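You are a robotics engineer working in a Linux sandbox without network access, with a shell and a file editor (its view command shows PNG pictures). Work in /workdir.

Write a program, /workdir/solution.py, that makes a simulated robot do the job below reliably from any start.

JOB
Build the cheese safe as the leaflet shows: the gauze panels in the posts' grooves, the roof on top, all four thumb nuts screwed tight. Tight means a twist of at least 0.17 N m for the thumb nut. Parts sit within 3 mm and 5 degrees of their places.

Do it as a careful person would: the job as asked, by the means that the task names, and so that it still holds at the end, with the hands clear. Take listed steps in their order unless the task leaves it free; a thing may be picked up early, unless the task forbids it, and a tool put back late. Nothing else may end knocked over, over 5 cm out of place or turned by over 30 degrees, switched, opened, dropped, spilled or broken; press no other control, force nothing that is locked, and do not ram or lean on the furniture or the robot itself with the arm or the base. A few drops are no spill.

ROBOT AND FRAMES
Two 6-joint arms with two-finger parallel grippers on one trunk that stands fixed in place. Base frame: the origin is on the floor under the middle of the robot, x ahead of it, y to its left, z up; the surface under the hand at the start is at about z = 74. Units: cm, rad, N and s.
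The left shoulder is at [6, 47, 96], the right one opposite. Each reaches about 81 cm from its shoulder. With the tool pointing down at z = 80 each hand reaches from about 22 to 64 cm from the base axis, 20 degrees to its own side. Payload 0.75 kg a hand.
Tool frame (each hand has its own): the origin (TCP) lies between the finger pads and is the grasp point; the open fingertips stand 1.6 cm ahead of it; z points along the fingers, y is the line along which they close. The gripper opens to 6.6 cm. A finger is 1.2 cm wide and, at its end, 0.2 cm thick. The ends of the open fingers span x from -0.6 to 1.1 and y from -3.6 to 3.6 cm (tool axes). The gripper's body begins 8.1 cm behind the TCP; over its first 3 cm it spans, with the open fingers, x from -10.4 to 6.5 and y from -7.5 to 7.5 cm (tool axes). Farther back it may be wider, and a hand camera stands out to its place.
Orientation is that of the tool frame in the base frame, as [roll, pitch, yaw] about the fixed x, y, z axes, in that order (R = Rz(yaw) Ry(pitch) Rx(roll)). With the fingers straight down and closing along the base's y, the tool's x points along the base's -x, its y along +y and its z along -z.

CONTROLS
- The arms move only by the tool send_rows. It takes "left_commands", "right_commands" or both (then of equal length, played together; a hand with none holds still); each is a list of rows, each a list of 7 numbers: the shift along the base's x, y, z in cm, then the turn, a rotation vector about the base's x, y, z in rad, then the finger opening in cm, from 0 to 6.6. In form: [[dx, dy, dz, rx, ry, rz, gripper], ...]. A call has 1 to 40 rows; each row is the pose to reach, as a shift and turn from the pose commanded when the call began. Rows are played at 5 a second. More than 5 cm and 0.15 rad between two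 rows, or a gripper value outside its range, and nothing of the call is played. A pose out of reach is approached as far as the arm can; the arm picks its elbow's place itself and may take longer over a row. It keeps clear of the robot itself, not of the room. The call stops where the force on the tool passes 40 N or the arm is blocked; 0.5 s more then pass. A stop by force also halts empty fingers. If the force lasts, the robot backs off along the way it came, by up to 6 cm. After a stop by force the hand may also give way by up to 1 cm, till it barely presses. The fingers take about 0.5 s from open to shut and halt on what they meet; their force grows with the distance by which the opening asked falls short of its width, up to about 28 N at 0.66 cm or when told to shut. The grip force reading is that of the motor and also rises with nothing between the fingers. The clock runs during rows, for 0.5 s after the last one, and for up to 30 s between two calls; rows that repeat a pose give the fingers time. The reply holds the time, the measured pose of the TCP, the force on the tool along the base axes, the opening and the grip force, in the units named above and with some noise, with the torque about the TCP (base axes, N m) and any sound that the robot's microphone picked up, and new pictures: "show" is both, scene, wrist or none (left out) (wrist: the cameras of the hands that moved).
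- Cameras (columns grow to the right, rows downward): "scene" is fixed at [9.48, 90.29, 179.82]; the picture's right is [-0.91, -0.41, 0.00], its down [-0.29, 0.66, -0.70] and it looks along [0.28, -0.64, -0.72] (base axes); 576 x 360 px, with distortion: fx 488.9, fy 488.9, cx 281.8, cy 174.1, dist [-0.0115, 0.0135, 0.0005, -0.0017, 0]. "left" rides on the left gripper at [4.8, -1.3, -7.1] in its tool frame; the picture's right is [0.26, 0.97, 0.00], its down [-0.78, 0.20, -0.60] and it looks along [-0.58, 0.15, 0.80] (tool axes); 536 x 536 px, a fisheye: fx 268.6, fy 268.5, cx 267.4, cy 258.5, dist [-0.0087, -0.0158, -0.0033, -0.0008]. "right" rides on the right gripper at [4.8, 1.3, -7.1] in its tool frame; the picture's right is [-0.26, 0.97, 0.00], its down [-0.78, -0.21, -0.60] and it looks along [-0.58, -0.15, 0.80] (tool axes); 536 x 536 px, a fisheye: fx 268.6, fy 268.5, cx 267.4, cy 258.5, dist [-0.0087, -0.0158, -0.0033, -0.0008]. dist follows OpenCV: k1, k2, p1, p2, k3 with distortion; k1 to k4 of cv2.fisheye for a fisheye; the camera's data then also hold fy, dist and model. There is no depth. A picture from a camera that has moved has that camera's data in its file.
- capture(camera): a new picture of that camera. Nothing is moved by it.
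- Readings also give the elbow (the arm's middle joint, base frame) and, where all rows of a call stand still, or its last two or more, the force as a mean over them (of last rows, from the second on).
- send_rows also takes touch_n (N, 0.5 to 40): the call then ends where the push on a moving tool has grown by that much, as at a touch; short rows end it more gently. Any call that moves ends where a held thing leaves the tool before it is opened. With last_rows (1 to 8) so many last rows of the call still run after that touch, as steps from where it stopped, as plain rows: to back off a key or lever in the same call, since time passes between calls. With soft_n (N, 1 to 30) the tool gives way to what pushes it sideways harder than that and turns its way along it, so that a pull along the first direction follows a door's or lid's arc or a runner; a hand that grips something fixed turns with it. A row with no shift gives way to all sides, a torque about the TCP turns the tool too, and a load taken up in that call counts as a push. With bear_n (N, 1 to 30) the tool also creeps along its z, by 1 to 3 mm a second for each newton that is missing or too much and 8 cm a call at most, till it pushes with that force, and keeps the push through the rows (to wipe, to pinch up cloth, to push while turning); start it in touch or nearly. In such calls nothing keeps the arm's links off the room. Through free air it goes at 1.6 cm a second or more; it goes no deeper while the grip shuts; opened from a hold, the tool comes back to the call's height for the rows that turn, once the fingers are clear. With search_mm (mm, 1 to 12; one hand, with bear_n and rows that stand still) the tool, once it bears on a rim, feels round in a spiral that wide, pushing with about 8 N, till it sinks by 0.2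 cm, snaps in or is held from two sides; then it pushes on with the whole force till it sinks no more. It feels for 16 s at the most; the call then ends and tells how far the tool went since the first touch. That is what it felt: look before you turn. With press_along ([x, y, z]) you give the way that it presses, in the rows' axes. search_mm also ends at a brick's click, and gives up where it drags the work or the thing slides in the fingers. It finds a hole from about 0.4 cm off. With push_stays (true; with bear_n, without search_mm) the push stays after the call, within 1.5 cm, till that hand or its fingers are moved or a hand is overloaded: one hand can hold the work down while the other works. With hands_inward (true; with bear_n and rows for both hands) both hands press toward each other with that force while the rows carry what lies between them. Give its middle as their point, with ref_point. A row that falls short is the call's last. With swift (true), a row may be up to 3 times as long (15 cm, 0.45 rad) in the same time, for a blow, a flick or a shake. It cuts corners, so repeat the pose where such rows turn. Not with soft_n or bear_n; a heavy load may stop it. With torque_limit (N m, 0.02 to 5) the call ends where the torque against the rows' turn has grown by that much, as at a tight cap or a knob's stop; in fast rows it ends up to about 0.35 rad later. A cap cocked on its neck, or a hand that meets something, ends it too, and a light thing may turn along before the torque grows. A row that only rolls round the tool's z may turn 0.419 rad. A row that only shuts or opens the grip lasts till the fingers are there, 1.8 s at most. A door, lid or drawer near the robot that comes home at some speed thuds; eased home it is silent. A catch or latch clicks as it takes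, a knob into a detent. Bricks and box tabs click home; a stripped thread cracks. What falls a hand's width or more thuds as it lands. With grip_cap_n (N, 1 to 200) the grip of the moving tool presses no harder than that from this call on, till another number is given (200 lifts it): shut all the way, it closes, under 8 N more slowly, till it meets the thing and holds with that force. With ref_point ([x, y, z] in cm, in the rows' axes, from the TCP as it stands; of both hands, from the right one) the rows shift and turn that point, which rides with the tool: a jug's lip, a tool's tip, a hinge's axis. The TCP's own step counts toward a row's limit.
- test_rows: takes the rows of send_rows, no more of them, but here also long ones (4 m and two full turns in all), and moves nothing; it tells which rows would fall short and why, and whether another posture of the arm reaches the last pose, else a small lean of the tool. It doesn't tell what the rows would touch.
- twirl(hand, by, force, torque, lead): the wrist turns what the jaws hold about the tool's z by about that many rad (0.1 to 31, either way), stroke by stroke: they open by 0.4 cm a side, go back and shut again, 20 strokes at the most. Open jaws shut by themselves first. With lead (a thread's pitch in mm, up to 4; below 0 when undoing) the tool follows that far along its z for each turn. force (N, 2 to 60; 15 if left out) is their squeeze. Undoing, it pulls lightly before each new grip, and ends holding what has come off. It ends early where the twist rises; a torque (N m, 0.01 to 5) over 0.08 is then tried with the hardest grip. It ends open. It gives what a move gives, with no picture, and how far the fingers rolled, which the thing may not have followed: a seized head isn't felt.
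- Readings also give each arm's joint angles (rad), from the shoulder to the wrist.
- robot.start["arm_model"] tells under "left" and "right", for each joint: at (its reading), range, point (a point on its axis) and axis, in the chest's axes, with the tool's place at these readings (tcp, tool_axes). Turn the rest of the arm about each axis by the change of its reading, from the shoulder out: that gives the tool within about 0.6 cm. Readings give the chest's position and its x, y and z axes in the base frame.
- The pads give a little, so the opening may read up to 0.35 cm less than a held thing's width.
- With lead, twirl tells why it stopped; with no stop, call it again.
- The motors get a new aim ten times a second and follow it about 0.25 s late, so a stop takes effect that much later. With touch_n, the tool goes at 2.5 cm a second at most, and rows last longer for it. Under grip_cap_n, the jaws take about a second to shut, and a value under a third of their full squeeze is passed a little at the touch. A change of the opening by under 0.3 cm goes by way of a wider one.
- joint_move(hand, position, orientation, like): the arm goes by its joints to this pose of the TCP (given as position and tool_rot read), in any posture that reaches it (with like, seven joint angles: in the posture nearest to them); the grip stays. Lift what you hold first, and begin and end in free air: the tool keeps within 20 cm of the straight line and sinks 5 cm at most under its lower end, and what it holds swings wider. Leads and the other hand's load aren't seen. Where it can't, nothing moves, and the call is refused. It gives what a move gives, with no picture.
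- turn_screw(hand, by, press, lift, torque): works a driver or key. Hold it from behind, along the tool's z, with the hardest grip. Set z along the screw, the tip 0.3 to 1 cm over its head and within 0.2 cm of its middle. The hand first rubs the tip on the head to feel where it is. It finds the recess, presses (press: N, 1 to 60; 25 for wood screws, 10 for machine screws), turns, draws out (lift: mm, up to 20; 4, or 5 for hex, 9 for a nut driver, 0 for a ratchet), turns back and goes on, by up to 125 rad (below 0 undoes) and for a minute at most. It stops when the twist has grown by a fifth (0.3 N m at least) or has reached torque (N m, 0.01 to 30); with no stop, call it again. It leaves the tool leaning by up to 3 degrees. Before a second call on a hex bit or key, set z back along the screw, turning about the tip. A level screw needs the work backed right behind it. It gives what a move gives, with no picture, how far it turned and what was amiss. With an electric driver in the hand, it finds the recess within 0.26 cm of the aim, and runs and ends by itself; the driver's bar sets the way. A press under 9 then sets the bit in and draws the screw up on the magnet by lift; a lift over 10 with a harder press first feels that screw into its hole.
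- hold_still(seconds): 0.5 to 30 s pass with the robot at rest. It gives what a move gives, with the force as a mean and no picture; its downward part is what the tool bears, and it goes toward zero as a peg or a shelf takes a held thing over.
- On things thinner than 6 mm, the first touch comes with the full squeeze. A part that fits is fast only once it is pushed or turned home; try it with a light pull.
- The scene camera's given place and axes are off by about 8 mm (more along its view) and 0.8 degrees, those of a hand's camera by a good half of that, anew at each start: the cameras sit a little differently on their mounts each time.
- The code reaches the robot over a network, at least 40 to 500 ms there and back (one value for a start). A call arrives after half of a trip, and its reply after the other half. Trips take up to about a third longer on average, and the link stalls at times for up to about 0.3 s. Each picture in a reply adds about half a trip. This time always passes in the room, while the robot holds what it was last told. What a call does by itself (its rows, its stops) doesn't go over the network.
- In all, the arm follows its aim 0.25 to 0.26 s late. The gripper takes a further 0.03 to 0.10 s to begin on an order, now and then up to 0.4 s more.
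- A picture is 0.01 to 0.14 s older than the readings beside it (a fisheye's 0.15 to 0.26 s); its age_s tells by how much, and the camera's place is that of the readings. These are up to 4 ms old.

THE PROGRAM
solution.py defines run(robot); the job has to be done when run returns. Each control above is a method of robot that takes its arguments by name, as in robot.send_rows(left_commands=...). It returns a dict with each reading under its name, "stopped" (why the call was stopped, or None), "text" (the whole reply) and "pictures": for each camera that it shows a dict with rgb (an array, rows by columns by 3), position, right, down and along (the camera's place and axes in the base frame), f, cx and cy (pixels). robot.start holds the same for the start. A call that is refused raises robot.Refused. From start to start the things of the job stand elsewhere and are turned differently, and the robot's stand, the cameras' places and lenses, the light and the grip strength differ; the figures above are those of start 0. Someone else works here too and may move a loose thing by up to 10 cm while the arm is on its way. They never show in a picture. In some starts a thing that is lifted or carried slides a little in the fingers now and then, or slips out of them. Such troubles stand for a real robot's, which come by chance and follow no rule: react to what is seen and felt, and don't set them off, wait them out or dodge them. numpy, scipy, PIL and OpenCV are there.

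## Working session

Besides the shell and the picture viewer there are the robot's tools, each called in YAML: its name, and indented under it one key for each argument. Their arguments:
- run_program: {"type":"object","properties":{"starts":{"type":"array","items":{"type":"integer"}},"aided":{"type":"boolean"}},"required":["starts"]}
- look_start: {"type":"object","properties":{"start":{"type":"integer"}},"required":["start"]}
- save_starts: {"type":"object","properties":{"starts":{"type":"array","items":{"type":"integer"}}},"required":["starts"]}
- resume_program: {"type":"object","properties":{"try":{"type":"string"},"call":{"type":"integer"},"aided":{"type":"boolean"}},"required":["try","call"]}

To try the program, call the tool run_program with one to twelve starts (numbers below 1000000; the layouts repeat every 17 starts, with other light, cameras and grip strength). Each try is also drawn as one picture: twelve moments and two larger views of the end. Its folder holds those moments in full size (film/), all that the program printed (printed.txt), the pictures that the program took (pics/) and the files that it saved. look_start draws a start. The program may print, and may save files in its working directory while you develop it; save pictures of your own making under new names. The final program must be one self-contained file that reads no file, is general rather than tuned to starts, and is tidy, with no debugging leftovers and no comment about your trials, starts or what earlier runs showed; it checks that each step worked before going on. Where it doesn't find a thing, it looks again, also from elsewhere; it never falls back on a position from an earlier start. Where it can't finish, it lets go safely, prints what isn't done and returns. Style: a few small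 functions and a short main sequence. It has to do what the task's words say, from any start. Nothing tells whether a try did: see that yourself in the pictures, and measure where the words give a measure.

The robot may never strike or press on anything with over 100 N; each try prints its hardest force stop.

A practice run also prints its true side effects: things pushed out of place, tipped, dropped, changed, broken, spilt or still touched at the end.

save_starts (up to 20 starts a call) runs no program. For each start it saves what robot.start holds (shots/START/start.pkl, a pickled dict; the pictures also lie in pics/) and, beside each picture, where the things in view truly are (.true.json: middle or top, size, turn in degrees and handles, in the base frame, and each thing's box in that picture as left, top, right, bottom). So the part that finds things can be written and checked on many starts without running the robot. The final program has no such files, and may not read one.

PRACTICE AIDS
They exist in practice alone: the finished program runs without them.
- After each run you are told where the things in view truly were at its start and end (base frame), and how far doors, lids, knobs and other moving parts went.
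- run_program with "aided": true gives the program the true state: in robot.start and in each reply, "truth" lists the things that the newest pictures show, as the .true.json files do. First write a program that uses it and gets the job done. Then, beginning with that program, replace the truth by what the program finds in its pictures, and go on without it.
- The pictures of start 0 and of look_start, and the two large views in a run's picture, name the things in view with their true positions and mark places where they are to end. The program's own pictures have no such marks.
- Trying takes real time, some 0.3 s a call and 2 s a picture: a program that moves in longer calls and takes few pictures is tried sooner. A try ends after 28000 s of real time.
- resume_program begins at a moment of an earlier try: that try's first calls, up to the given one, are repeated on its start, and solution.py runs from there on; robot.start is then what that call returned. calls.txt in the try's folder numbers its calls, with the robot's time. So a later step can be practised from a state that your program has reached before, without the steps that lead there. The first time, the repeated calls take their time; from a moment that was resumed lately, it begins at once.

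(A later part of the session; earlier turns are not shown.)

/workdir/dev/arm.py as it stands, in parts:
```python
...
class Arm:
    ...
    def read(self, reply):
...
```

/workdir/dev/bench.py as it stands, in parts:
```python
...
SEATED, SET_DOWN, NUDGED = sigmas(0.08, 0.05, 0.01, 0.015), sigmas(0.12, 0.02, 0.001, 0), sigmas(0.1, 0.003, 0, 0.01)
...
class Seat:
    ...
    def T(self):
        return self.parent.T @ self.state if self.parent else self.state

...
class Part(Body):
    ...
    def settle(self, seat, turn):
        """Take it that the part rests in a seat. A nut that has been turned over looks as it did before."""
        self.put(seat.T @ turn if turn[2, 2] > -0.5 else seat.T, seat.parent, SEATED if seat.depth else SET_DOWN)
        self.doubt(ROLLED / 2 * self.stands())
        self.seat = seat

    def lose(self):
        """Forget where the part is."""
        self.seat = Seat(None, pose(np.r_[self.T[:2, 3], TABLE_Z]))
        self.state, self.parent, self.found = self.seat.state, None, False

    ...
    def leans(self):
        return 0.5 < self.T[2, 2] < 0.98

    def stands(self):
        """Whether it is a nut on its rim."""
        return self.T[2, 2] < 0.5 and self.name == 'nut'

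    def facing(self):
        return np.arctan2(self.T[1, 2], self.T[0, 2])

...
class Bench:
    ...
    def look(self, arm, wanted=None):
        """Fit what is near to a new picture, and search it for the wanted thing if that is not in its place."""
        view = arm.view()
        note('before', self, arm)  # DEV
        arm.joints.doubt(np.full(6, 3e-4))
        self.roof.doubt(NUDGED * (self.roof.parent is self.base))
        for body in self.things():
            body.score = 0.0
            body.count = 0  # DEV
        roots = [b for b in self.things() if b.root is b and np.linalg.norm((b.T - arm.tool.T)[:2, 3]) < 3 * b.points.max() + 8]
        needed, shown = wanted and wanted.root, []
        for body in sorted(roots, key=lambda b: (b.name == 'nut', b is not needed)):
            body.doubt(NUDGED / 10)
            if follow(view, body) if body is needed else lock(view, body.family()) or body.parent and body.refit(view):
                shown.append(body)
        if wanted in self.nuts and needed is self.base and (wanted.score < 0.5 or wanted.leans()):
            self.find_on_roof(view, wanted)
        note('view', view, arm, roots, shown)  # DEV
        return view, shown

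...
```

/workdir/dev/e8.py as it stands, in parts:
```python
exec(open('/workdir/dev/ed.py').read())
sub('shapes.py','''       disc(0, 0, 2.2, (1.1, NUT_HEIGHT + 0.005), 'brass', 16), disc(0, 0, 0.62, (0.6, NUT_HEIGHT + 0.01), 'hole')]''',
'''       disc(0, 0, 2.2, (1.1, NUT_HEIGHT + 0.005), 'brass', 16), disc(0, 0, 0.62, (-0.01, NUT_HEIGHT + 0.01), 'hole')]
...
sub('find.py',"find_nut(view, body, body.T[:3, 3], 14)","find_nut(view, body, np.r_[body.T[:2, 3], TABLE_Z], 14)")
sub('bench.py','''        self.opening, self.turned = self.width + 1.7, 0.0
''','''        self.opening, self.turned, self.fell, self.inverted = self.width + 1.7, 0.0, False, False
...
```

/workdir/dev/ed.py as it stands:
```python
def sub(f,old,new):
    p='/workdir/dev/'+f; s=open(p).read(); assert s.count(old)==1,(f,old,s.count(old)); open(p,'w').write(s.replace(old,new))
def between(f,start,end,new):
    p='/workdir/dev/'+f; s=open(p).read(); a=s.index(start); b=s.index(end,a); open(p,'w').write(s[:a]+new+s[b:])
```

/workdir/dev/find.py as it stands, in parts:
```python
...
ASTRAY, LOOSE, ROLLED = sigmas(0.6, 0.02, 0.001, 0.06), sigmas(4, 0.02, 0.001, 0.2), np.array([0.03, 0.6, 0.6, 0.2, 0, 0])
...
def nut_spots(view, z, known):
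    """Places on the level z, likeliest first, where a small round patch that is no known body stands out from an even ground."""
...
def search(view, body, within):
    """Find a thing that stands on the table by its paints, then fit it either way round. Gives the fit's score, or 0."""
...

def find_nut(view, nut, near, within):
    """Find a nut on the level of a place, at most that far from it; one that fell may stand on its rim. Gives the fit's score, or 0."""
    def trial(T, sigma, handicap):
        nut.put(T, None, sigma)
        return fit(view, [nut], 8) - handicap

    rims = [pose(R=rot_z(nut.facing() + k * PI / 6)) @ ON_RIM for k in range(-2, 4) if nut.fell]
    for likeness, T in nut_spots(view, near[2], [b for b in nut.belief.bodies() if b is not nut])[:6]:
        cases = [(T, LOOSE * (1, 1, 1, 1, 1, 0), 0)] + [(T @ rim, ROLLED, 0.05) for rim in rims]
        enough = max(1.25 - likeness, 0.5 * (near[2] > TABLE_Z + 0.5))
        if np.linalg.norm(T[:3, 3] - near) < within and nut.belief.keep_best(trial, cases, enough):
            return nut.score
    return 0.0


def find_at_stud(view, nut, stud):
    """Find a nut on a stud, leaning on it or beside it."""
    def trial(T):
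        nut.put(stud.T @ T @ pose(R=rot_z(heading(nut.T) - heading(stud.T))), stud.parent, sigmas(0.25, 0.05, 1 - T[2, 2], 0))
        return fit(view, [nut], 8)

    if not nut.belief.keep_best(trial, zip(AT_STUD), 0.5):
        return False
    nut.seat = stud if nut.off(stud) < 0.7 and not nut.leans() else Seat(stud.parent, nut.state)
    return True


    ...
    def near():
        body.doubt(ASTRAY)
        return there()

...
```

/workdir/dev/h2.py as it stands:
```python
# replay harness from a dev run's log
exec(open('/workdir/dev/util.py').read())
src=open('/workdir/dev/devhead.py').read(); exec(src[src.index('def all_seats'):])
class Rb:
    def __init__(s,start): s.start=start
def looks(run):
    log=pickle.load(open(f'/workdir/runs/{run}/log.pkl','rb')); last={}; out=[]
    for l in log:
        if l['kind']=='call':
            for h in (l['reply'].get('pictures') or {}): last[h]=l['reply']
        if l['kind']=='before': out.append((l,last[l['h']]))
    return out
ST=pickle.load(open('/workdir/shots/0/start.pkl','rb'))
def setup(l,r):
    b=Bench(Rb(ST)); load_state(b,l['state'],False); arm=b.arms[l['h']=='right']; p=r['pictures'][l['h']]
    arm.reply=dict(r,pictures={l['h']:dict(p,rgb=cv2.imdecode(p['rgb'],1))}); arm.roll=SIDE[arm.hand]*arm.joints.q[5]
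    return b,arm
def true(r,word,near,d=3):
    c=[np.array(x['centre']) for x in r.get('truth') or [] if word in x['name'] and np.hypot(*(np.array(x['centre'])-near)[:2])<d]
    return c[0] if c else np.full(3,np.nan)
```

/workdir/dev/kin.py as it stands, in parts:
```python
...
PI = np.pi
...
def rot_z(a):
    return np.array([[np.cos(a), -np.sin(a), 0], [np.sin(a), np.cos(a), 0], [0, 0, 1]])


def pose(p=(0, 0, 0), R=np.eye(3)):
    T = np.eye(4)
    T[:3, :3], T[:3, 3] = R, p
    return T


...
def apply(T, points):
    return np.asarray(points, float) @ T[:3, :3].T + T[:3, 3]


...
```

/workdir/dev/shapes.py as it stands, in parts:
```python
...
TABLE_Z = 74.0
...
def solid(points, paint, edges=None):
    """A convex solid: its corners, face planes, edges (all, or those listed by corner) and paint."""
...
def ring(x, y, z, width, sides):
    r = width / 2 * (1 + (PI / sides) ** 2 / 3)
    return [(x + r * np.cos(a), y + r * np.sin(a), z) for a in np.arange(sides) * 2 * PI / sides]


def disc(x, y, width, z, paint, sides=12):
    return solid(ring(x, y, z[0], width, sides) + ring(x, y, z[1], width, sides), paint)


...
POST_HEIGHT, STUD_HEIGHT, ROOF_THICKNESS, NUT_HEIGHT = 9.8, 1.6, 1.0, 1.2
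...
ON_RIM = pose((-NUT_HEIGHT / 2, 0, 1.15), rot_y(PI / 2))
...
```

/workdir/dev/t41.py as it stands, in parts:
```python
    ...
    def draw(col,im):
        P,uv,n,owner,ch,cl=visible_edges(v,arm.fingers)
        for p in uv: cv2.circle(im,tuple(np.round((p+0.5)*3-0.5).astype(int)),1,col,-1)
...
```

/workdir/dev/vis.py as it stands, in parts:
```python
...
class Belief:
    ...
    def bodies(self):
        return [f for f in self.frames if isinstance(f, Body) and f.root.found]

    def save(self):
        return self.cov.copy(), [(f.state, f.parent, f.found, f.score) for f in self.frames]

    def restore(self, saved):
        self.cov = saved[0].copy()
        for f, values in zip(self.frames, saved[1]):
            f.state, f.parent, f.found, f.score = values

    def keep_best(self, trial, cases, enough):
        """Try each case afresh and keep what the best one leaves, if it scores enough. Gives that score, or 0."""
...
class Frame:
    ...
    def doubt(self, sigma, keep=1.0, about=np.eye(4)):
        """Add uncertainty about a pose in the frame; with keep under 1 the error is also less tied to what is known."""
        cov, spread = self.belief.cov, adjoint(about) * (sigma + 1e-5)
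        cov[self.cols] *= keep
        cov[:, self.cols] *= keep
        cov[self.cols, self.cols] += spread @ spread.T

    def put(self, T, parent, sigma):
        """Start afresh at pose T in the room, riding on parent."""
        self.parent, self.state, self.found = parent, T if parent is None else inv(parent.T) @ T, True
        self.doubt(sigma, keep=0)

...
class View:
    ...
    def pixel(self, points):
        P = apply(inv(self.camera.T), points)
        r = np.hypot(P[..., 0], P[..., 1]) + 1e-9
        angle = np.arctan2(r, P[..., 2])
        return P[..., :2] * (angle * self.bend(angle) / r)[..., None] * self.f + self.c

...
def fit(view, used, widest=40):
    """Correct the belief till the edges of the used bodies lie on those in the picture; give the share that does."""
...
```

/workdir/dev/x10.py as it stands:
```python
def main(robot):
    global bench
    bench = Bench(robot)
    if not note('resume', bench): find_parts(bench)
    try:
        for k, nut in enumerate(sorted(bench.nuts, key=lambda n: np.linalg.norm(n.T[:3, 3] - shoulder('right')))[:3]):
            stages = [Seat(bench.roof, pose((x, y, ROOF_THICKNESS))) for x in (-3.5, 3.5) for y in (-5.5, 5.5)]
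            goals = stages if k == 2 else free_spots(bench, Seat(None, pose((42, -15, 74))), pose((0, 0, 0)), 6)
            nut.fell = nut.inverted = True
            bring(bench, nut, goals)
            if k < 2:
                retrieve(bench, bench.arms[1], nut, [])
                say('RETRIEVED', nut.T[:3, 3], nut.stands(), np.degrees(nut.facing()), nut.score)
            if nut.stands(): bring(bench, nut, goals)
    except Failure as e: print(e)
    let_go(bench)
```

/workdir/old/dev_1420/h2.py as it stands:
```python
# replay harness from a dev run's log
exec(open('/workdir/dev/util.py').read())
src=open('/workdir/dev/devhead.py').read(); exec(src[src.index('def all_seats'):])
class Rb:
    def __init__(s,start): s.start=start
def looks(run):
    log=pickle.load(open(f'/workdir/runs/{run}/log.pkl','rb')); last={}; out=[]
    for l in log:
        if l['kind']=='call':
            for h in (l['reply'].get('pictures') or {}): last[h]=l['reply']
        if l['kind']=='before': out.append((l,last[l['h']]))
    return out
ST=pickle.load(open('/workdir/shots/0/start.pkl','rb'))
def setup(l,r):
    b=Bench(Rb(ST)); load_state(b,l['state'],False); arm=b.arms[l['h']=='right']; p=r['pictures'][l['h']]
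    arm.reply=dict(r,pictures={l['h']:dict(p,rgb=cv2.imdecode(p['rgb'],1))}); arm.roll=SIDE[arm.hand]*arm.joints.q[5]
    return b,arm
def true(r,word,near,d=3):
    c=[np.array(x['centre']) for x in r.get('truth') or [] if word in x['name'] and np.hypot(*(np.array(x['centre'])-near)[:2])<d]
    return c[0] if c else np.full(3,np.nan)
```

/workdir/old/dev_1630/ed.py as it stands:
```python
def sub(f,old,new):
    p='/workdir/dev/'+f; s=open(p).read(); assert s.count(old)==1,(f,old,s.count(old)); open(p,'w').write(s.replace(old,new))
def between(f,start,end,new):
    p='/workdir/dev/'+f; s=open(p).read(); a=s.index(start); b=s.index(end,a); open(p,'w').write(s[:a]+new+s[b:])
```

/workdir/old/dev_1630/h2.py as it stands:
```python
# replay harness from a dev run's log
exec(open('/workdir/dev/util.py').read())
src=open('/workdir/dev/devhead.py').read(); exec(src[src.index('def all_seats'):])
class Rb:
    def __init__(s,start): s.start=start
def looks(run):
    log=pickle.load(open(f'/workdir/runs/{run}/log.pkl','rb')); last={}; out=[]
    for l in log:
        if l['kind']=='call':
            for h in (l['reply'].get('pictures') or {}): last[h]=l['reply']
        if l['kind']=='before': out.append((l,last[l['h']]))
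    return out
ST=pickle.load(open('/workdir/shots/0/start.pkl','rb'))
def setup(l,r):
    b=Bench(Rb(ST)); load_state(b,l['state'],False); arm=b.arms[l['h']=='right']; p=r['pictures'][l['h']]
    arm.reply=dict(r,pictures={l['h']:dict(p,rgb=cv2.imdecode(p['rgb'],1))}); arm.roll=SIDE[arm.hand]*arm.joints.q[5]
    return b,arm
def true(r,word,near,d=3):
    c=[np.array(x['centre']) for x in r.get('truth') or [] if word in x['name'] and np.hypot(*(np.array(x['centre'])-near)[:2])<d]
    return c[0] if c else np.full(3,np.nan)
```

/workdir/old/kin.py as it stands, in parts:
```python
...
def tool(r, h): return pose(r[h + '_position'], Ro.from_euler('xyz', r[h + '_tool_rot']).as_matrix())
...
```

```bash
cd /workdir; for d in runs/038*/; do echo $d; grep "route\|true nut\|STOP\|RETR\|placed\|pick\|MOVED\|MISFIT\|at nut" $d/trace.txt | sed 's/in hand.*lean//; s/ post \[.*//; s/ t[0-9]* */ /' | cut -c1-100 | head -42; done | head -90
```

```text
runs/038_start122/
c8 route nut 14.58 right lean 47.00 [ 55. -50.  74.] False
c11 pick nut right [-0.04 -0.23 -0.05|-0 1 -3] 2.25
c14 at nut [-0.03 -0.21 1.24|-6 -0 -2] 1.23  47 0.88 2.25 [-9.8, 3.1, 4.3]
c14 true nut [([55.4, -49.5, 76.9], -175.0, 89)]
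c15 at nut [-0.06 0.03 -0.18|-1 2 -1] -0.17  48 0.86 2.25 [-17.6, 4.6, 6.7]
c15 true nut [([55.4, -49.3, 75.5], -174.0, 89)]
c17 placed [-0.02 0.73 1.19|140 -2224 2214] 0.48 50
c17 true nut [([55.5, -49.3, 75.2], -176.0, 90)]
c17 route nut 12.61 right lean 137.37 [ 35. -45.  74.] False
c20 pick nut right [0.12 0.17 -0.10|-6 3 2] 2.23
c22 at nut [0.19 0.23 1.86|2 9 2] 1.87  138 0.60 2.23 [-12.4, -1.0, 5.8]
c22 true nut [([35.6, -44.5, 76.5], -164.0, 179)]
c23 at nut [0.07 0.03 0.02|4 20 3] 0.05  139 0.55 2.23 [-12.4, 0.3, 8.9]
c23 true nut [([35.5, -44.7, 74.6], -164.0, 178)]
c25 placed [0.08 0.03 -0.00|-0 0 -0] 0.80 54
c25 route nut 0.13 right lean 0.00 [ 50. -15.  74.] True
c28 pick nut right [-0.01 -0.05 -0.07|-0 -2 3] 2.24
c30 at nut [0.19 0.11 1.42|3 -8 -5] 1.43  0 0.80 2.24 [3.1, 3.2, 5.1]
c30 true nut [([50.2, -14.4, 76.2], -128.0, 180)]
c31 at nut [-0.09 -0.27 -0.14|-5 10 0] -0.13  0 0.77 2.24 [-2.1, -1.7, 5.8]
c31 true nut [([49.9, -14.8, 74.6], -127.0, 179)]
c33 placed [-0.07 -0.21 -0.00|0 -0 524] 0.63 39
c33 true nut [([49.9, -14.7, 74.6], -127.0, 180)]
c37 RETRIEVED [ 49.83 -15.19  74.  ] False -149.28 0.82
c37 route nut 14.43 right lean 47.00 [ 50. -55.  74.] False
c40 pick nut right [-0.04 0.20 0.09|-4 1 6] 2.21
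c42 at nut [0.13 -0.12 1.57|-2 -10 3] 1.58  48 0.68 2.21 [-4.2, 1.6, 4.4]
c42 true nut [([50.7, -54.4, 77.0], 173.0, 89)]
c43 at nut [0.04 0.09 -0.06|1 -4 5] -0.05  48 0.57 2.21 [-12.9, 5.9, 5.2]
c43 true nut [([50.6, -54.3, 75.4], 172.0, 88)]
c45 placed [0.07 0.85 1.20|1476 694 -815] 0.00 50
c45 true nut [([50.6, -54.3, 75.2], 176.0, 90)]
c46 placed [0.19 0.81 1.25|1490 689 -822] 0.40 30
c46 true nut [([50.6, -54.3, 75.2], 176.0, 90)]
c46 route nut 12.66 right lean 137.50 [ 35. -50.  74.] False
c49 pick nut right [-0.01 0.15 -0.27|-2 4 3] 2.25
c51 at nut [0.14 0.04 1.72|-1 -8 -2] 1.73  137 0.56 2.24 [-9.7, 0.6, 5.7]
c51 true nut [([35.5, -49.6, 76.2], -38.0, 179)]
c52 at nut [0.14 -0.03 0.04|-7 -30 -5] 0.08  136 0.62 2.24 [-15.8, 1.0, 9.5]
c52 true nut [([35.5, -49.7, 74.6], -38.0, 180)]
c54 placed [0.07 -0.02 -0.00|-0 0 -0] 0.78 49
c54 route nut 0.16 right lean 0.00 [ 55. -30.  74.] True
runs/038_start128/
c8 route nut 14.53 right lean 47.00 [ 50. -40.  74.] False
c11 pick nut right [-0.06 -0.29 -0.13|3 1 -2] 2.26
c13 at nut [0.17 0.28 1.39|-16 2 -13] 1.41  48 0.62 2.26 [-12.3, -6.2, 5.3]
c13 true nut [([50.0, -39.6, 76.9], -179.0, 90)]
c14 at nut [0.05 0.09 -0.14|-0 1 -4] -0.14  49 0.61 2.26 [-11.7, -3.9, 5.4]
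c14 true nut [([49.9, -39.8, 75.3], -179.0, 88)]
c16 placed [0.10 -0.73 1.00|-1569 -68 0] 0.66 48
c16 true nut [([50.0, -39.8, 75.2], -178.0, 90)]
c16 route nut 12.65 right lean 136.97 [ 35. -45.  74.] False
c19 pick nut right [0.05 -0.17 -0.13|9 5 -4] 2.22
c21 at nut [0.14 -0.07 1.62|1 -8 -3] 1.62  137 0.74 2.22 [-9.6, -2.1, 4.4]
c21 true nut [([35.1, -44.9, 76.2], 125.0, 179)]
c22 at nut [0.19 0.10 -0.07|6 -18 1] -0.04  136 0.59 2.22 [-11.3, -2.5, 6.2]
c22 true nut [([35.2, -44.7, 74.6], 126.0, 179)]
c24 placed [0.09 0.04 -0.00|-0 0 -0] 0.63 54
c24 true nut [([35.2, -44.7, 74.6], 126.0, 180)]
c24 route nut 0.06 right lean 0.00 [ 50. -25.  74.] True
c27 pick nut right [-0.04 0.02 0.02|-1 -3 -3] 2.35
c29 at nut [0.02 -0.13 1.48|3 -6 1] 1.49  0 0.66 2.34 [-0.1, -0.4, 5.4]
c29 true nut [([49.7, -24.8, 76.1], 155.0, 180)]
c30 at nut [-0.05 -0.06 -0.01|-3 -0 -3] -0.00  0 0.66 2.34 [-11.4, -7.0, 7.1]
c30 true nut [([49.7, -24.7, 74.6], 155.0, 179)]
c32 placed [-0.03 -0.06 -0.00|0 -0 524] 0.61 64
c36 RETRIEVED [ 49.85 -25.01  74.  ] False 95.25 0.86
c36 route nut 15.21 right lean 47.00 [ 50. -35.  74.] False
c39 pick nut right [-0.02 -0.13 -0.05|4 3 -5] 2.40
c41 at nut [0.15 0.24 1.66|-42 -5 -5] 1.70  50 0.58 2.40 [-10.6, -6.6, 5.3]
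c42 at nut [0.06 -0.00 -0.04|3 0 2] -0.04  50 0.54 2.40 [-13.7, -5.5, 6.9]
c44 placed [0.08 -0.79 1.15|-1597 -106 -2] 0.45 52
c44 route nut 12.64 right lean 138.73 [ 35. -45.  74.] False
c47 pick nut right [0.13 -0.27 0.05|3 6 -8] 2.23
c49 at nut [0.26 0.14 1.48|3 -8 0] 1.49  138 0.63 2.23 [-11.4, -0.3, 5.0]
c50 at nut [0.24 0.04 0.11|-3 -0 -3] 0.11  139 0.58 2.23 [-13.0, -1.6, 9.9]
c52 placed [0.11 -0.03 -0.00|-0 0 -0] 0.62 56
c52 route nut 0.07 right lean 0.00 [ 45. -30.  74.] True
c55 pick nut right [-0.10 0.18 -0.03|-2 1 2] 2.38
c57 at nut [0.25 -0.15 1.42|-6 -6 0] 1.43  0 0.68 2.38 [4.4, 0.7, 4.7]
c58 at nut [-0.14 -0.07 -0.16|-3 2 4] -0.15  0 0.58 2.38 [0.2, -0.3, 7.9]
c60 placed [-0.28 -0.08 -0.00|-0 -0 0] 0.63 62
c64 RETRIEVED [ 44.72 -30.1   74.  ] False 109.71 0.76
c64 route nut 15.78 right lean 47.00 [ 55. -30.  74.] False
c67 pick nut right [-0.01 -0.03 -0.02|3 5 -5] 2.37
runs/038_start130/
c11 route nut 15.71 right lean 47.00 [ 50. -40.  74.] False
c15 pick nut right [0.10 -0.07 -0.02|0 5 -4] 2.31
c17 at nut [0.05 0.03 1.26|-2 -0 1] 1.26  48 0.64 2.31 [-8.4, -2.6, 4.6]
```

```bash
cd /workdir; grep -c "SLIP\|MOVED\|MISFIT" runs/038*/trace.txt; cat > dev/t46.py <<'EOF'
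exec(open('/workdir/dev/h2.py').read()); np.set_printoptions(precision=2,suppress=True)
from multiprocessing import Pool
OLD=NUT
NEW=[solid(ring(0,0,0,2.18,16)+ring(0,0,0.13,2.38,16)+ring(0,0,1.07,2.38,16)+ring(0,0,1.2,2.18,16),'knurl'),
     disc(0,0,2.2,(-0.005,1.205),'brass',16),disc(0,0,0.62,(-0.01,1.21),'hole')]
MID=[OLD[0],NEW[1],NEW[2]]
def one(run):
    global NUT
    out=[];ims=[]
    for l,r in looks(run):
        NUT=OLD; b,arm=setup(l,r)
        c=[k for k,n in enumerate(b.nuts) if n.found and np.linalg.norm((n.T-arm.tool.T)[:2,3])<9]
        if not c: continue
        k=min(c,key=lambda k:np.linalg.norm((b.nuts[k].T-arm.tool.T)[:2,3])); st=b.nuts[k].stands(); held=arm.held is not None
        row=[st,held]
        for NUT in (OLD,MID,NEW):
            b,arm=setup(l,r); n=b.nuts[k]; v,_=b.look(arm); row.append(n.score); T=n.T
            if st and not held and NUT is NEW:
                u=v.pixel(apply(n.T,(0,0,.6))).astype(int); ims.append(draw(v,3,(u[0]-40,u[1]-40,u[0]+40,u[1]+40)))
            if not held and not n.parent:
                n.lose(); n.fell=True; s=find_nut(view=v,nut=n,near=np.r_[T[:2,3],74],within=3)
                row.append(0 if not s else 1 if abs(n.T[:3,2]@T[:3,2])>0.95 else -1)
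            else: row.append(9)
        out.append(row)
    return out,ims
with Pool(2) as p: R=p.map(one,[d.split('/')[-2] for d in sorted(glob.glob('/workdir/runs/038*/log.pkl'))])
A=np.concatenate([r[0] for r in R]); save(sum([r[1] for r in R],[])[:18],6)
for st in (0,1):
    for held in (0,1):
        B=A[(A[:,0]==st)&(A[:,1]==held)]; print('stands',st,'held',held,len(B),B[:,2::2].mean(0),B[:,2::2].min(0),[(int((c==1).sum()),int((c==0).sum()),int((c==-1).sum())) for c in B[:,3::2].T])
EOF
time python3 dev/t46.py
```

```text
runs/038_start122/trace.txt:1
runs/038_start128/trace.txt:0
runs/038_start130/trace.txt:0
runs/038_start133/trace.txt:0
stands 0 held 0 59 [0.68 0.69 0.7 ] [0.37 0.38 0.4 ] [(50, 1, 4), (51, 2, 2), (52, 2, 1)]
stands 0 held 1 24 [0.67 0.67 0.67] [0.55 0.55 0.55] [(0, 0, 0), (0, 0, 0), (0, 0, 0)]
stands 1 held 0 25 [0.59 0.54 0.57] [0.   0.32 0.42] [(9, 15, 1), (5, 19, 1), (5, 19, 1)]
stands 1 held 1 48 [0.64 0.62 0.67] [0.5  0.46 0.48] [(0, 0, 0), (0, 0, 0), (0, 0, 0)]
real	1m39.736s
user	3m6.465s
sys	0m0.676s
```

View /workdir/pics/m.png

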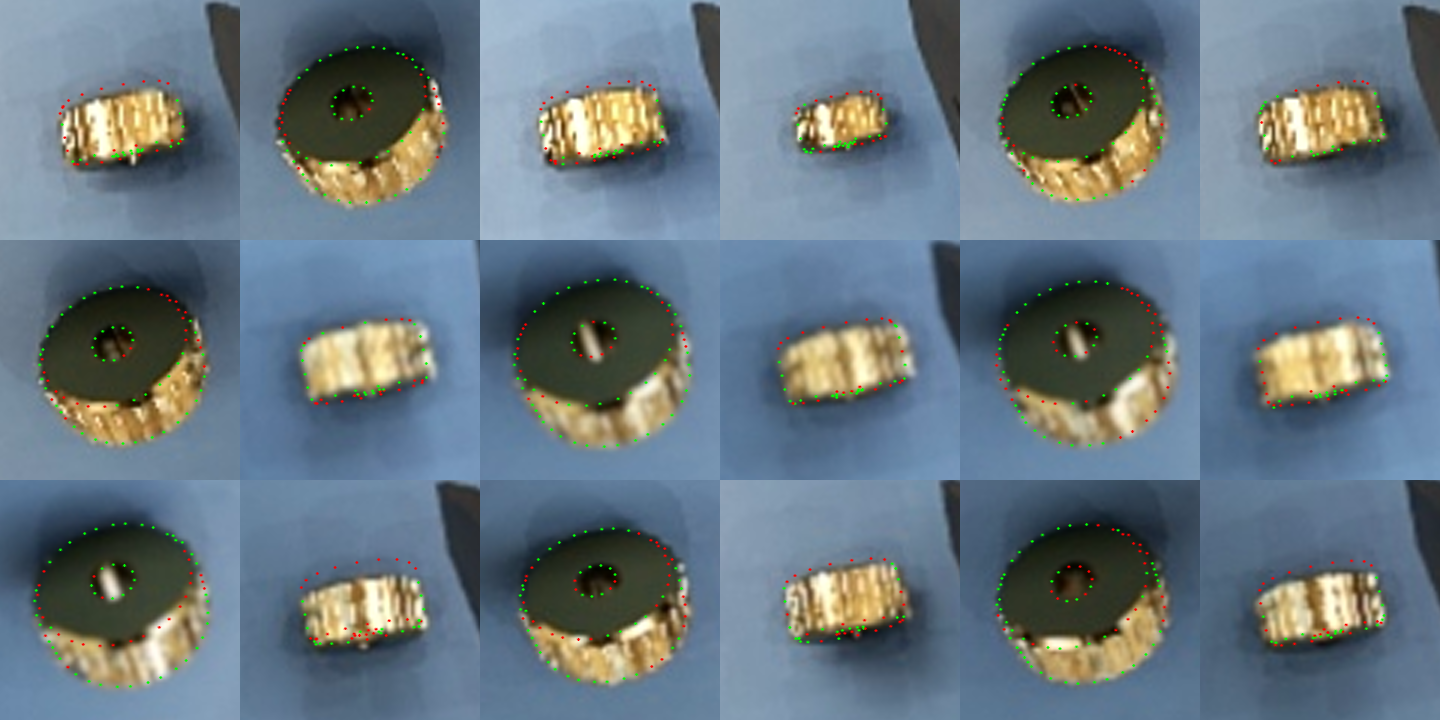

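```bash
cd /workdir; grep -B8 -A6 "SLIP\|MOVED\|MISFIT" runs/038_start122/trace.txt | cut -c1-150
```

```text
c52 t172 at nut [0.14 -0.03 0.04|-7 -30 -5] 0.08 in hand [-0.97  0.68 -0.47] lean 136 0.62 2.24 [-15.8, 1.0, 9.5]
c52 t172    true nut [([35.5, -49.7, 74.6], -38.0, 180)] post [] roof [([38.7, -26.2, 75.9], -74.0, 0)]
c54 t176   view r fing 1.00 (roof:0.99/76) (nut:0.78/49)
c54 t176 placed [0.07 -0.02 -0.00|-0 0 -0] 0.78 49
c54 t176 route nut 0.16 right lean 0.00 [ 55. -30.  74.] True
c55 t181   view r fing 1.00 (roof:1.00/74) (nut:0.72/69)
c57 t185 pick nut right [-0.07 0.03 0.00|2 1 2] 2.38
c59 t190   STOP stopped in row 9 (right hand): the held thing left the tool; the commanded pose is now the measured one
c59 t190 SLIPPED
c62 t195   view r fing 0.84 (roof:1.00/198)
c63 t196   view r fing 0.86 (roof:1.00/198)
c63 t196   view r fing 0.86 (base:0.83/18) () (roof:1.00/198) () () () (nut:0.77/40) ()
c63 t196 route nut 0.19 right lean 0.00 [ 55. -30.  74.] True
c64 t201   view r fing 0.96 LOST() (nut:0.75/68)
c66 t205 pick nut right [-0.02 -0.18 0.04|1 0 2] 2.23
```

```bash
cd /workdir; python3 - <<'EOF'
exec(open('/workdir/dev/ed.py').read())
between('shapes.py','NUT = [','ON_RIM','''NUT = [solid([p for z, width in ((0, 2.18), (0.13, 2.38), (1.07, 2.38), (NUT_HEIGHT, 2.18)) for p in ring(0, 0, z, width, 16)], 'knurl'),
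       disc(0, 0, 2.2, (-0.005, NUT_HEIGHT + 0.005), 'brass', 16), disc(0, 0, 0.62, (-0.01, NUT_HEIGHT + 0.01), 'hole')]
''')
sub('bench.py',"        self.doubt(ROLLED / 2 * self.stands())\n","")
sub('bench.py',"""        self.roof.doubt(NUDGED * (self.roof.parent is self.base))
""","""        self.roof.doubt(NUDGED * (self.roof.parent is self.base))
        for nut in self.nuts:
            nut.doubt(ROLLED / 2 * (nut is wanted and nut.stands()))
""")
EOF
cat > dev/t47.py <<'EOF'
exec(open('/workdir/dev/h2.py').read()); np.set_printoptions(precision=2,suppress=True)
from multiprocessing import Pool
def one(run):
    out=[]
    for l,r in looks(run):
        b,arm=setup(l,r)
        c=[k for k,n in enumerate(b.nuts) if n.found and np.linalg.norm((n.T-arm.tool.T)[:2,3])<12 and n is not arm.held]
        if not c: continue
        n=b.nuts[min(c,key=lambda k:np.linalg.norm((b.nuts[k].T-arm.tool.T)[:2,3]))]; st=n.stands(); v,_=b.look(arm); T=n.T; z=74+(n.parent is not None); mid=apply(T,(0,0,.6))
        n.lose(); sp=[(s,P) for s,P in nut_spots(v,z,b.belief.bodies()) if np.hypot(*(P[:2,3]-mid[:2]))<2]
        lk,P=sp[0] if sp else (0,pose(np.r_[mid[:2]+.2,z]))
        def trial(T,s): n.put(T,None,s); return fit(v,[n],8)
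        sv=b.belief.save(); f=trial(P,LOOSE*(1,1,1,1,1,0)); b.belief.restore(sv)
        rm=b.belief.keep_best(trial,[(P@pose(R=rot_z(k*PI/6))@ON_RIM,ROLLED) for k in range(6)],0)
        out.append((st,z,np.linalg.norm(arm.camera.T[:3,3]-mid),lk,f,rm,np.degrees(np.arccos(min(1,abs(n.T[:3,2]@T[:3,2]))))))
    return out
with Pool(2) as p: A=np.concatenate(p.map(one,[d.split('/')[-2] for d in sorted(glob.glob('/workdir/runs/038*/log.pkl'))]))
print(A[A[:,0]==1][:,1:]); B=A[A[:,0]==0]; print(len(B),np.percentile(B[:,3:6],(0,10,50,90,100),axis=0),np.sort(B[:,5]-B[:,4])[-10:])
EOF
time python3 dev/t47.py
```

```text
[[74.   16.46  0.75  0.42  0.45  2.06]
 [74.   12.82  0.61  0.44  0.68  3.01]
 [74.   16.37  0.74  0.38  0.5   4.26]
 [74.   22.24  0.71  0.33  0.5   4.78]
 [74.   13.02  0.65  0.52  0.35 56.01]
 [74.   16.47  0.72  0.3   0.48 24.48]
 [74.   12.77  0.62  0.44  0.65  1.9 ]
 [74.   16.04  0.77  0.11  0.49 31.51]
 [74.   11.98  0.57  0.27  0.3  86.61]
 [74.   15.81  0.71  0.29  0.4  86.57]
 [74.   12.14  0.    0.29  0.63  4.06]
 [74.   15.7   0.76  0.3   0.35 73.1 ]
 [74.   12.23  0.63  0.43  0.67  3.33]
 [74.   16.41  0.75  0.34  0.47 72.26]
 [74.   12.84  0.74  0.41  0.75  5.69]
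 [74.   16.7   0.85  0.34  0.64 89.56]
 [74.   12.61  0.63  0.47  0.79  4.57]
 [74.   16.23  0.71  0.32  0.49 42.58]
 [74.   12.6   0.65  0.42  0.77  1.55]
 [74.   15.31  0.71  0.26  0.4   9.71]
 [74.   11.59  0.65  0.37  0.69  2.8 ]
 [74.   15.64  0.74  0.24  0.47 37.97]
 [74.   11.7   0.6   0.35  0.74  1.11]
 [74.   15.23  0.79  0.17  0.42 83.56]
 [74.   11.81  0.59  0.43  0.58 10.93]]
83 [[0.   0.   0.  ]
 [0.   0.44 0.34]
 [0.82 0.74 0.54]
 [0.86 0.86 0.64]
 [0.9  0.94 0.74]] [0.   0.02 0.02 0.03 0.03 0.03 0.06 0.08 0.16 0.2 ]
real	0m29.838s
user	0m56.810s
sys	0m0.294s
```

```bash
cd /workdir; python3 - <<'EOF'
exec(open('/workdir/dev/ed.py').read())
between('find.py','def find_nut(','def find_at_stud(','''def find_nut(view, nut, near, within):
    """Find a nut on the level of a place, at most that far from it; one that fell may stand on its rim. Gives the fit's score, or 0."""
    def trial(T, sigma):
        nut.put(T, None, sigma)
        return fit(view, [nut], 8)

    for likeness, T in nut_spots(view, near[2], [b for b in nut.belief.bodies() if b is not nut])[:6]:
        lying = [(T, LOOSE * (1, 1, 1, 1, 1, 0))], max(1.25 - likeness, 0.5 * (near[2] > TABLE_Z + 0.5))
        standing = [(T @ pose(R=rot_z(nut.facing() + k * PI / 6)) @ ON_RIM, ROLLED) for k in range(-2, 4) if nut.fell], 0.62
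        if np.linalg.norm(T[:3, 3] - near) < within and any(nut.belief.keep_best(trial, *way) for way in (lying, standing)):
            return nut.score
    return 0.0


''')
sub('bench.py',"(wanted.score < 0.5 or wanted.leans())","(wanted.score < (0.3 if wanted.stands() else 0.5) or wanted.leans())")
import re,glob,numpy as np
for name,z0 in (('post',8.6),('panel',9.1),('roof',2.9)):
    v=[]
    for f in glob.glob('/workdir/runs/03[01567]*/trace.txt'):
        new=False
        for l in open(f):
            if ' pick '+name in l: new=True
            if new and ' at '+name in l:
                new=False; p=[float(x) for x in re.search(r'in hand \[(.*?)\]',l).group(1).split()]; v.append((round(p[2]-z0,2),f.split('/')[-2][-3:]))
    print(name,len(v),sorted(v)[-14:])
EOF
grep -B7 -A3 "held thing left" runs/036_start113/trace.txt | cut -c1-170 | head -24
```

```text
post 161 [(0.21, '124'), (0.21, 't71'), (0.22, 't76'), (0.24, '132'), (0.25, 't71'), (0.27, 't72'), (0.32, '113'), (0.37, '127'), (0.37, 't83'), (0.51, '130'), (0.69, '127'), (1.83, 't70'), (2.0, '122'), (2.4, '122')]
panel 141 [(0.47, '130'), (0.47, '135'), (0.47, 't83'), (0.47, 't85'), (0.51, '109'), (0.51, '110'), (0.54, '111'), (0.54, '114'), (0.58, '126'), (0.59, '117'), (0.59, 't83'), (0.6, '135'), (0.65, 't73'), (0.69, 't71')]
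roof 35 [(0.04, '135'), (0.06, '109'), (0.06, 't76'), (0.07, '126'), (0.09, '102'), (0.1, 't73'), (0.11, '109'), (0.11, 't73'), (0.12, 't79'), (0.13, '127'), (0.15, '130'), (0.38, '110'), (0.4, '110'), (0.57, 't72')]
c86 t300 at panel [-0.13 -0.09 0.06|-2 16 -9] 0.16 in hand [-0.05  0.11 10.76] lean 12 0.59 0.51 [-0.1, -5.9, 10.9]
c88 t305   view l fing 0.95 (base:0.99/274 post:0.69/134 post:0.56/43 post:0.36/45 post:0.68/60 panel:0.72/178) (roof:0.96/112)
c88 t305 placed [0.00 -0.04 -0.00|0 -0 -4] 0.72 178
c88 t305 STATE 88
c88 t305 route panel 0.93 left lean 0.00 [36.32  6.13 76.  ] True
c90 t314   view l fing 0.97 (base:0.71/119 post:0.00/3 post:0.60/96 post:0.59/69 panel:0.69/68) (post holder:0.98/66) (panel holder:0.99/99 panel:0.60/199 panel:0.72/284 
c92 t318 pick panel left [-0.00 0.05 -0.09|-1 -5 0] 0.50
c94 t324   STOP stopped in row 17 (left hand): the held thing left the tool; the commanded pose is now the measured one
c94 t324   SOUND heard: thud | stopped in row 17 (left hand): the held thing left the tool; the commanded pose is now the measured one
c94 t324 SLIPPED
c95 t326   view l fing 0.90 (base:0.99/195 post:0.63/109 post:0.43/138 post:0.32/38 post:0.58/43 panel:0.73/100) LOST() (roof:0.99/184) LOST(nut:0.00/49)
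c96 t327   view l fing 0.89 (base:1.00/195 post:0.62/109 post:0.43/139 post:0.24/38 post:0.58/43 panel:0.67/101) LOST() (roof:0.99/184) (nut:0.47/49)
```

```bash
cd /workdir && ls && wc -l dev/*.py
```

```text
__pycache__
build.sh
dev
dry.sh
final.sh
old
pics
runs
shots
solution.py
start0
tr.sh
ts.sh
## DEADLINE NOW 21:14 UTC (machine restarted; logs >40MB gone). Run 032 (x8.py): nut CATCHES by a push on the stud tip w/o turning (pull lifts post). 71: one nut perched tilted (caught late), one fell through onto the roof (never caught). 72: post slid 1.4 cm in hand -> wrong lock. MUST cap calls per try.
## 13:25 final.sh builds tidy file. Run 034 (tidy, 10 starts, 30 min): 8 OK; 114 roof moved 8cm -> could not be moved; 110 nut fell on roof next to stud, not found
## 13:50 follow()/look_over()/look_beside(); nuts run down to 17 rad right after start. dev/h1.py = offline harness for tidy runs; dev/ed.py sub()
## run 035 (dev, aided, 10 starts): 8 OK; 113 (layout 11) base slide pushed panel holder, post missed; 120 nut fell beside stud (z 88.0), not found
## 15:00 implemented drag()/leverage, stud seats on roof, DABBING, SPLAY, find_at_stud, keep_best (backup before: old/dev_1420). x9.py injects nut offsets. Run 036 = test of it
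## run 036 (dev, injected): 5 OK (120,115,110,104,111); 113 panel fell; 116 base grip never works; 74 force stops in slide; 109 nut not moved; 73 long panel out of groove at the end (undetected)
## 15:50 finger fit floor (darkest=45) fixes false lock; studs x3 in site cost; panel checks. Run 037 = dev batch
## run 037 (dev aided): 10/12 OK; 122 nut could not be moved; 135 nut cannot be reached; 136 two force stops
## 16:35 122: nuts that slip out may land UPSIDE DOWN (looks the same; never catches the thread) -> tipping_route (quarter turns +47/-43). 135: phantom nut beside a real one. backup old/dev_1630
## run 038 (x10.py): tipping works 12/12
   172 dev/arm.py
   214 dev/bench.py
    82 dev/devhead.py
    53 dev/dry.py
     6 dev/dry10.py
     1 dev/dry9.py
   132 dev/e1.py
   161 dev/e2.py
    39 dev/e3.py
   103 dev/e4.py
    22 dev/e5.py
     3 dev/e6.py
     4 dev/e7.py
   152 dev/e8.py
     4 dev/ed.py
    12 dev/exp10.py
    16 dev/exp11.py
    42 dev/exp2.py
    34 dev/exp3.py
    20 dev/exp4.py
    55 dev/exp5.py
    60 dev/exp6.py
    16 dev/exp7.py
    41 dev/exp7h.py
    14 dev/exp8.py
    31 dev/exp9.py
    41 dev/exp9h.py
    19 dev/exphead.py
   159 dev/find.py
    24 dev/h1.py
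    20 dev/h2.py
   622 dev/job.py
   108 dev/kin.py
    11 dev/mksurvey.py
    18 dev/mont.py
    18 dev/nutstat.py
     8 dev/raw.py
    72 dev/shapes.py
    17 dev/t1.py
    10 dev/t10.py
    14 dev/t11.py
    10 dev/t12.py
    13 dev/t13.py
    28 dev/t14.py
     8 dev/t15.py
    24 dev/t16.py
    29 dev/t17.py
    12 dev/t18.py
    10 dev/t19.py
    21 dev/t2.py
    25 dev/t20.py
    10 dev/t21.py
    23 dev/t22.py
    24 dev/t3.py
     9 dev/t30.py
    12 dev/t31.py
    13 dev/t32.py
    12 dev/t33.py
    23 dev/t34.py
    14 dev/t35.py
    15 dev/t36.py
    23 dev/t37.py
    26 dev/t38.py
     5 dev/t39.py
    18 dev/t4.py
    11 dev/t40.py
    16 dev/t41.py
    22 dev/t42.py
    16 dev/t43.py
    15 dev/t44.py
     4 dev/t45.py
    30 dev/t46.py
    18 dev/t47.py
    31 dev/t5.py
    44 dev/t6.py
    20 dev/t7.py
    10 dev/t8.py
    32 dev/t9.py
    38 dev/util.py
   303 dev/vis.py
    27 dev/vis0.py
     8 dev/x1.py
    16 dev/x10.py
    52 dev/x2.py
    65 dev/x3.py
    42 dev/x4.py
    10 dev/x5.py
     9 dev/x6.py
    17 dev/x6h.py
    24 dev/x7.py
    44 dev/x8.py
    10 dev/x9.py
  3991 total
```

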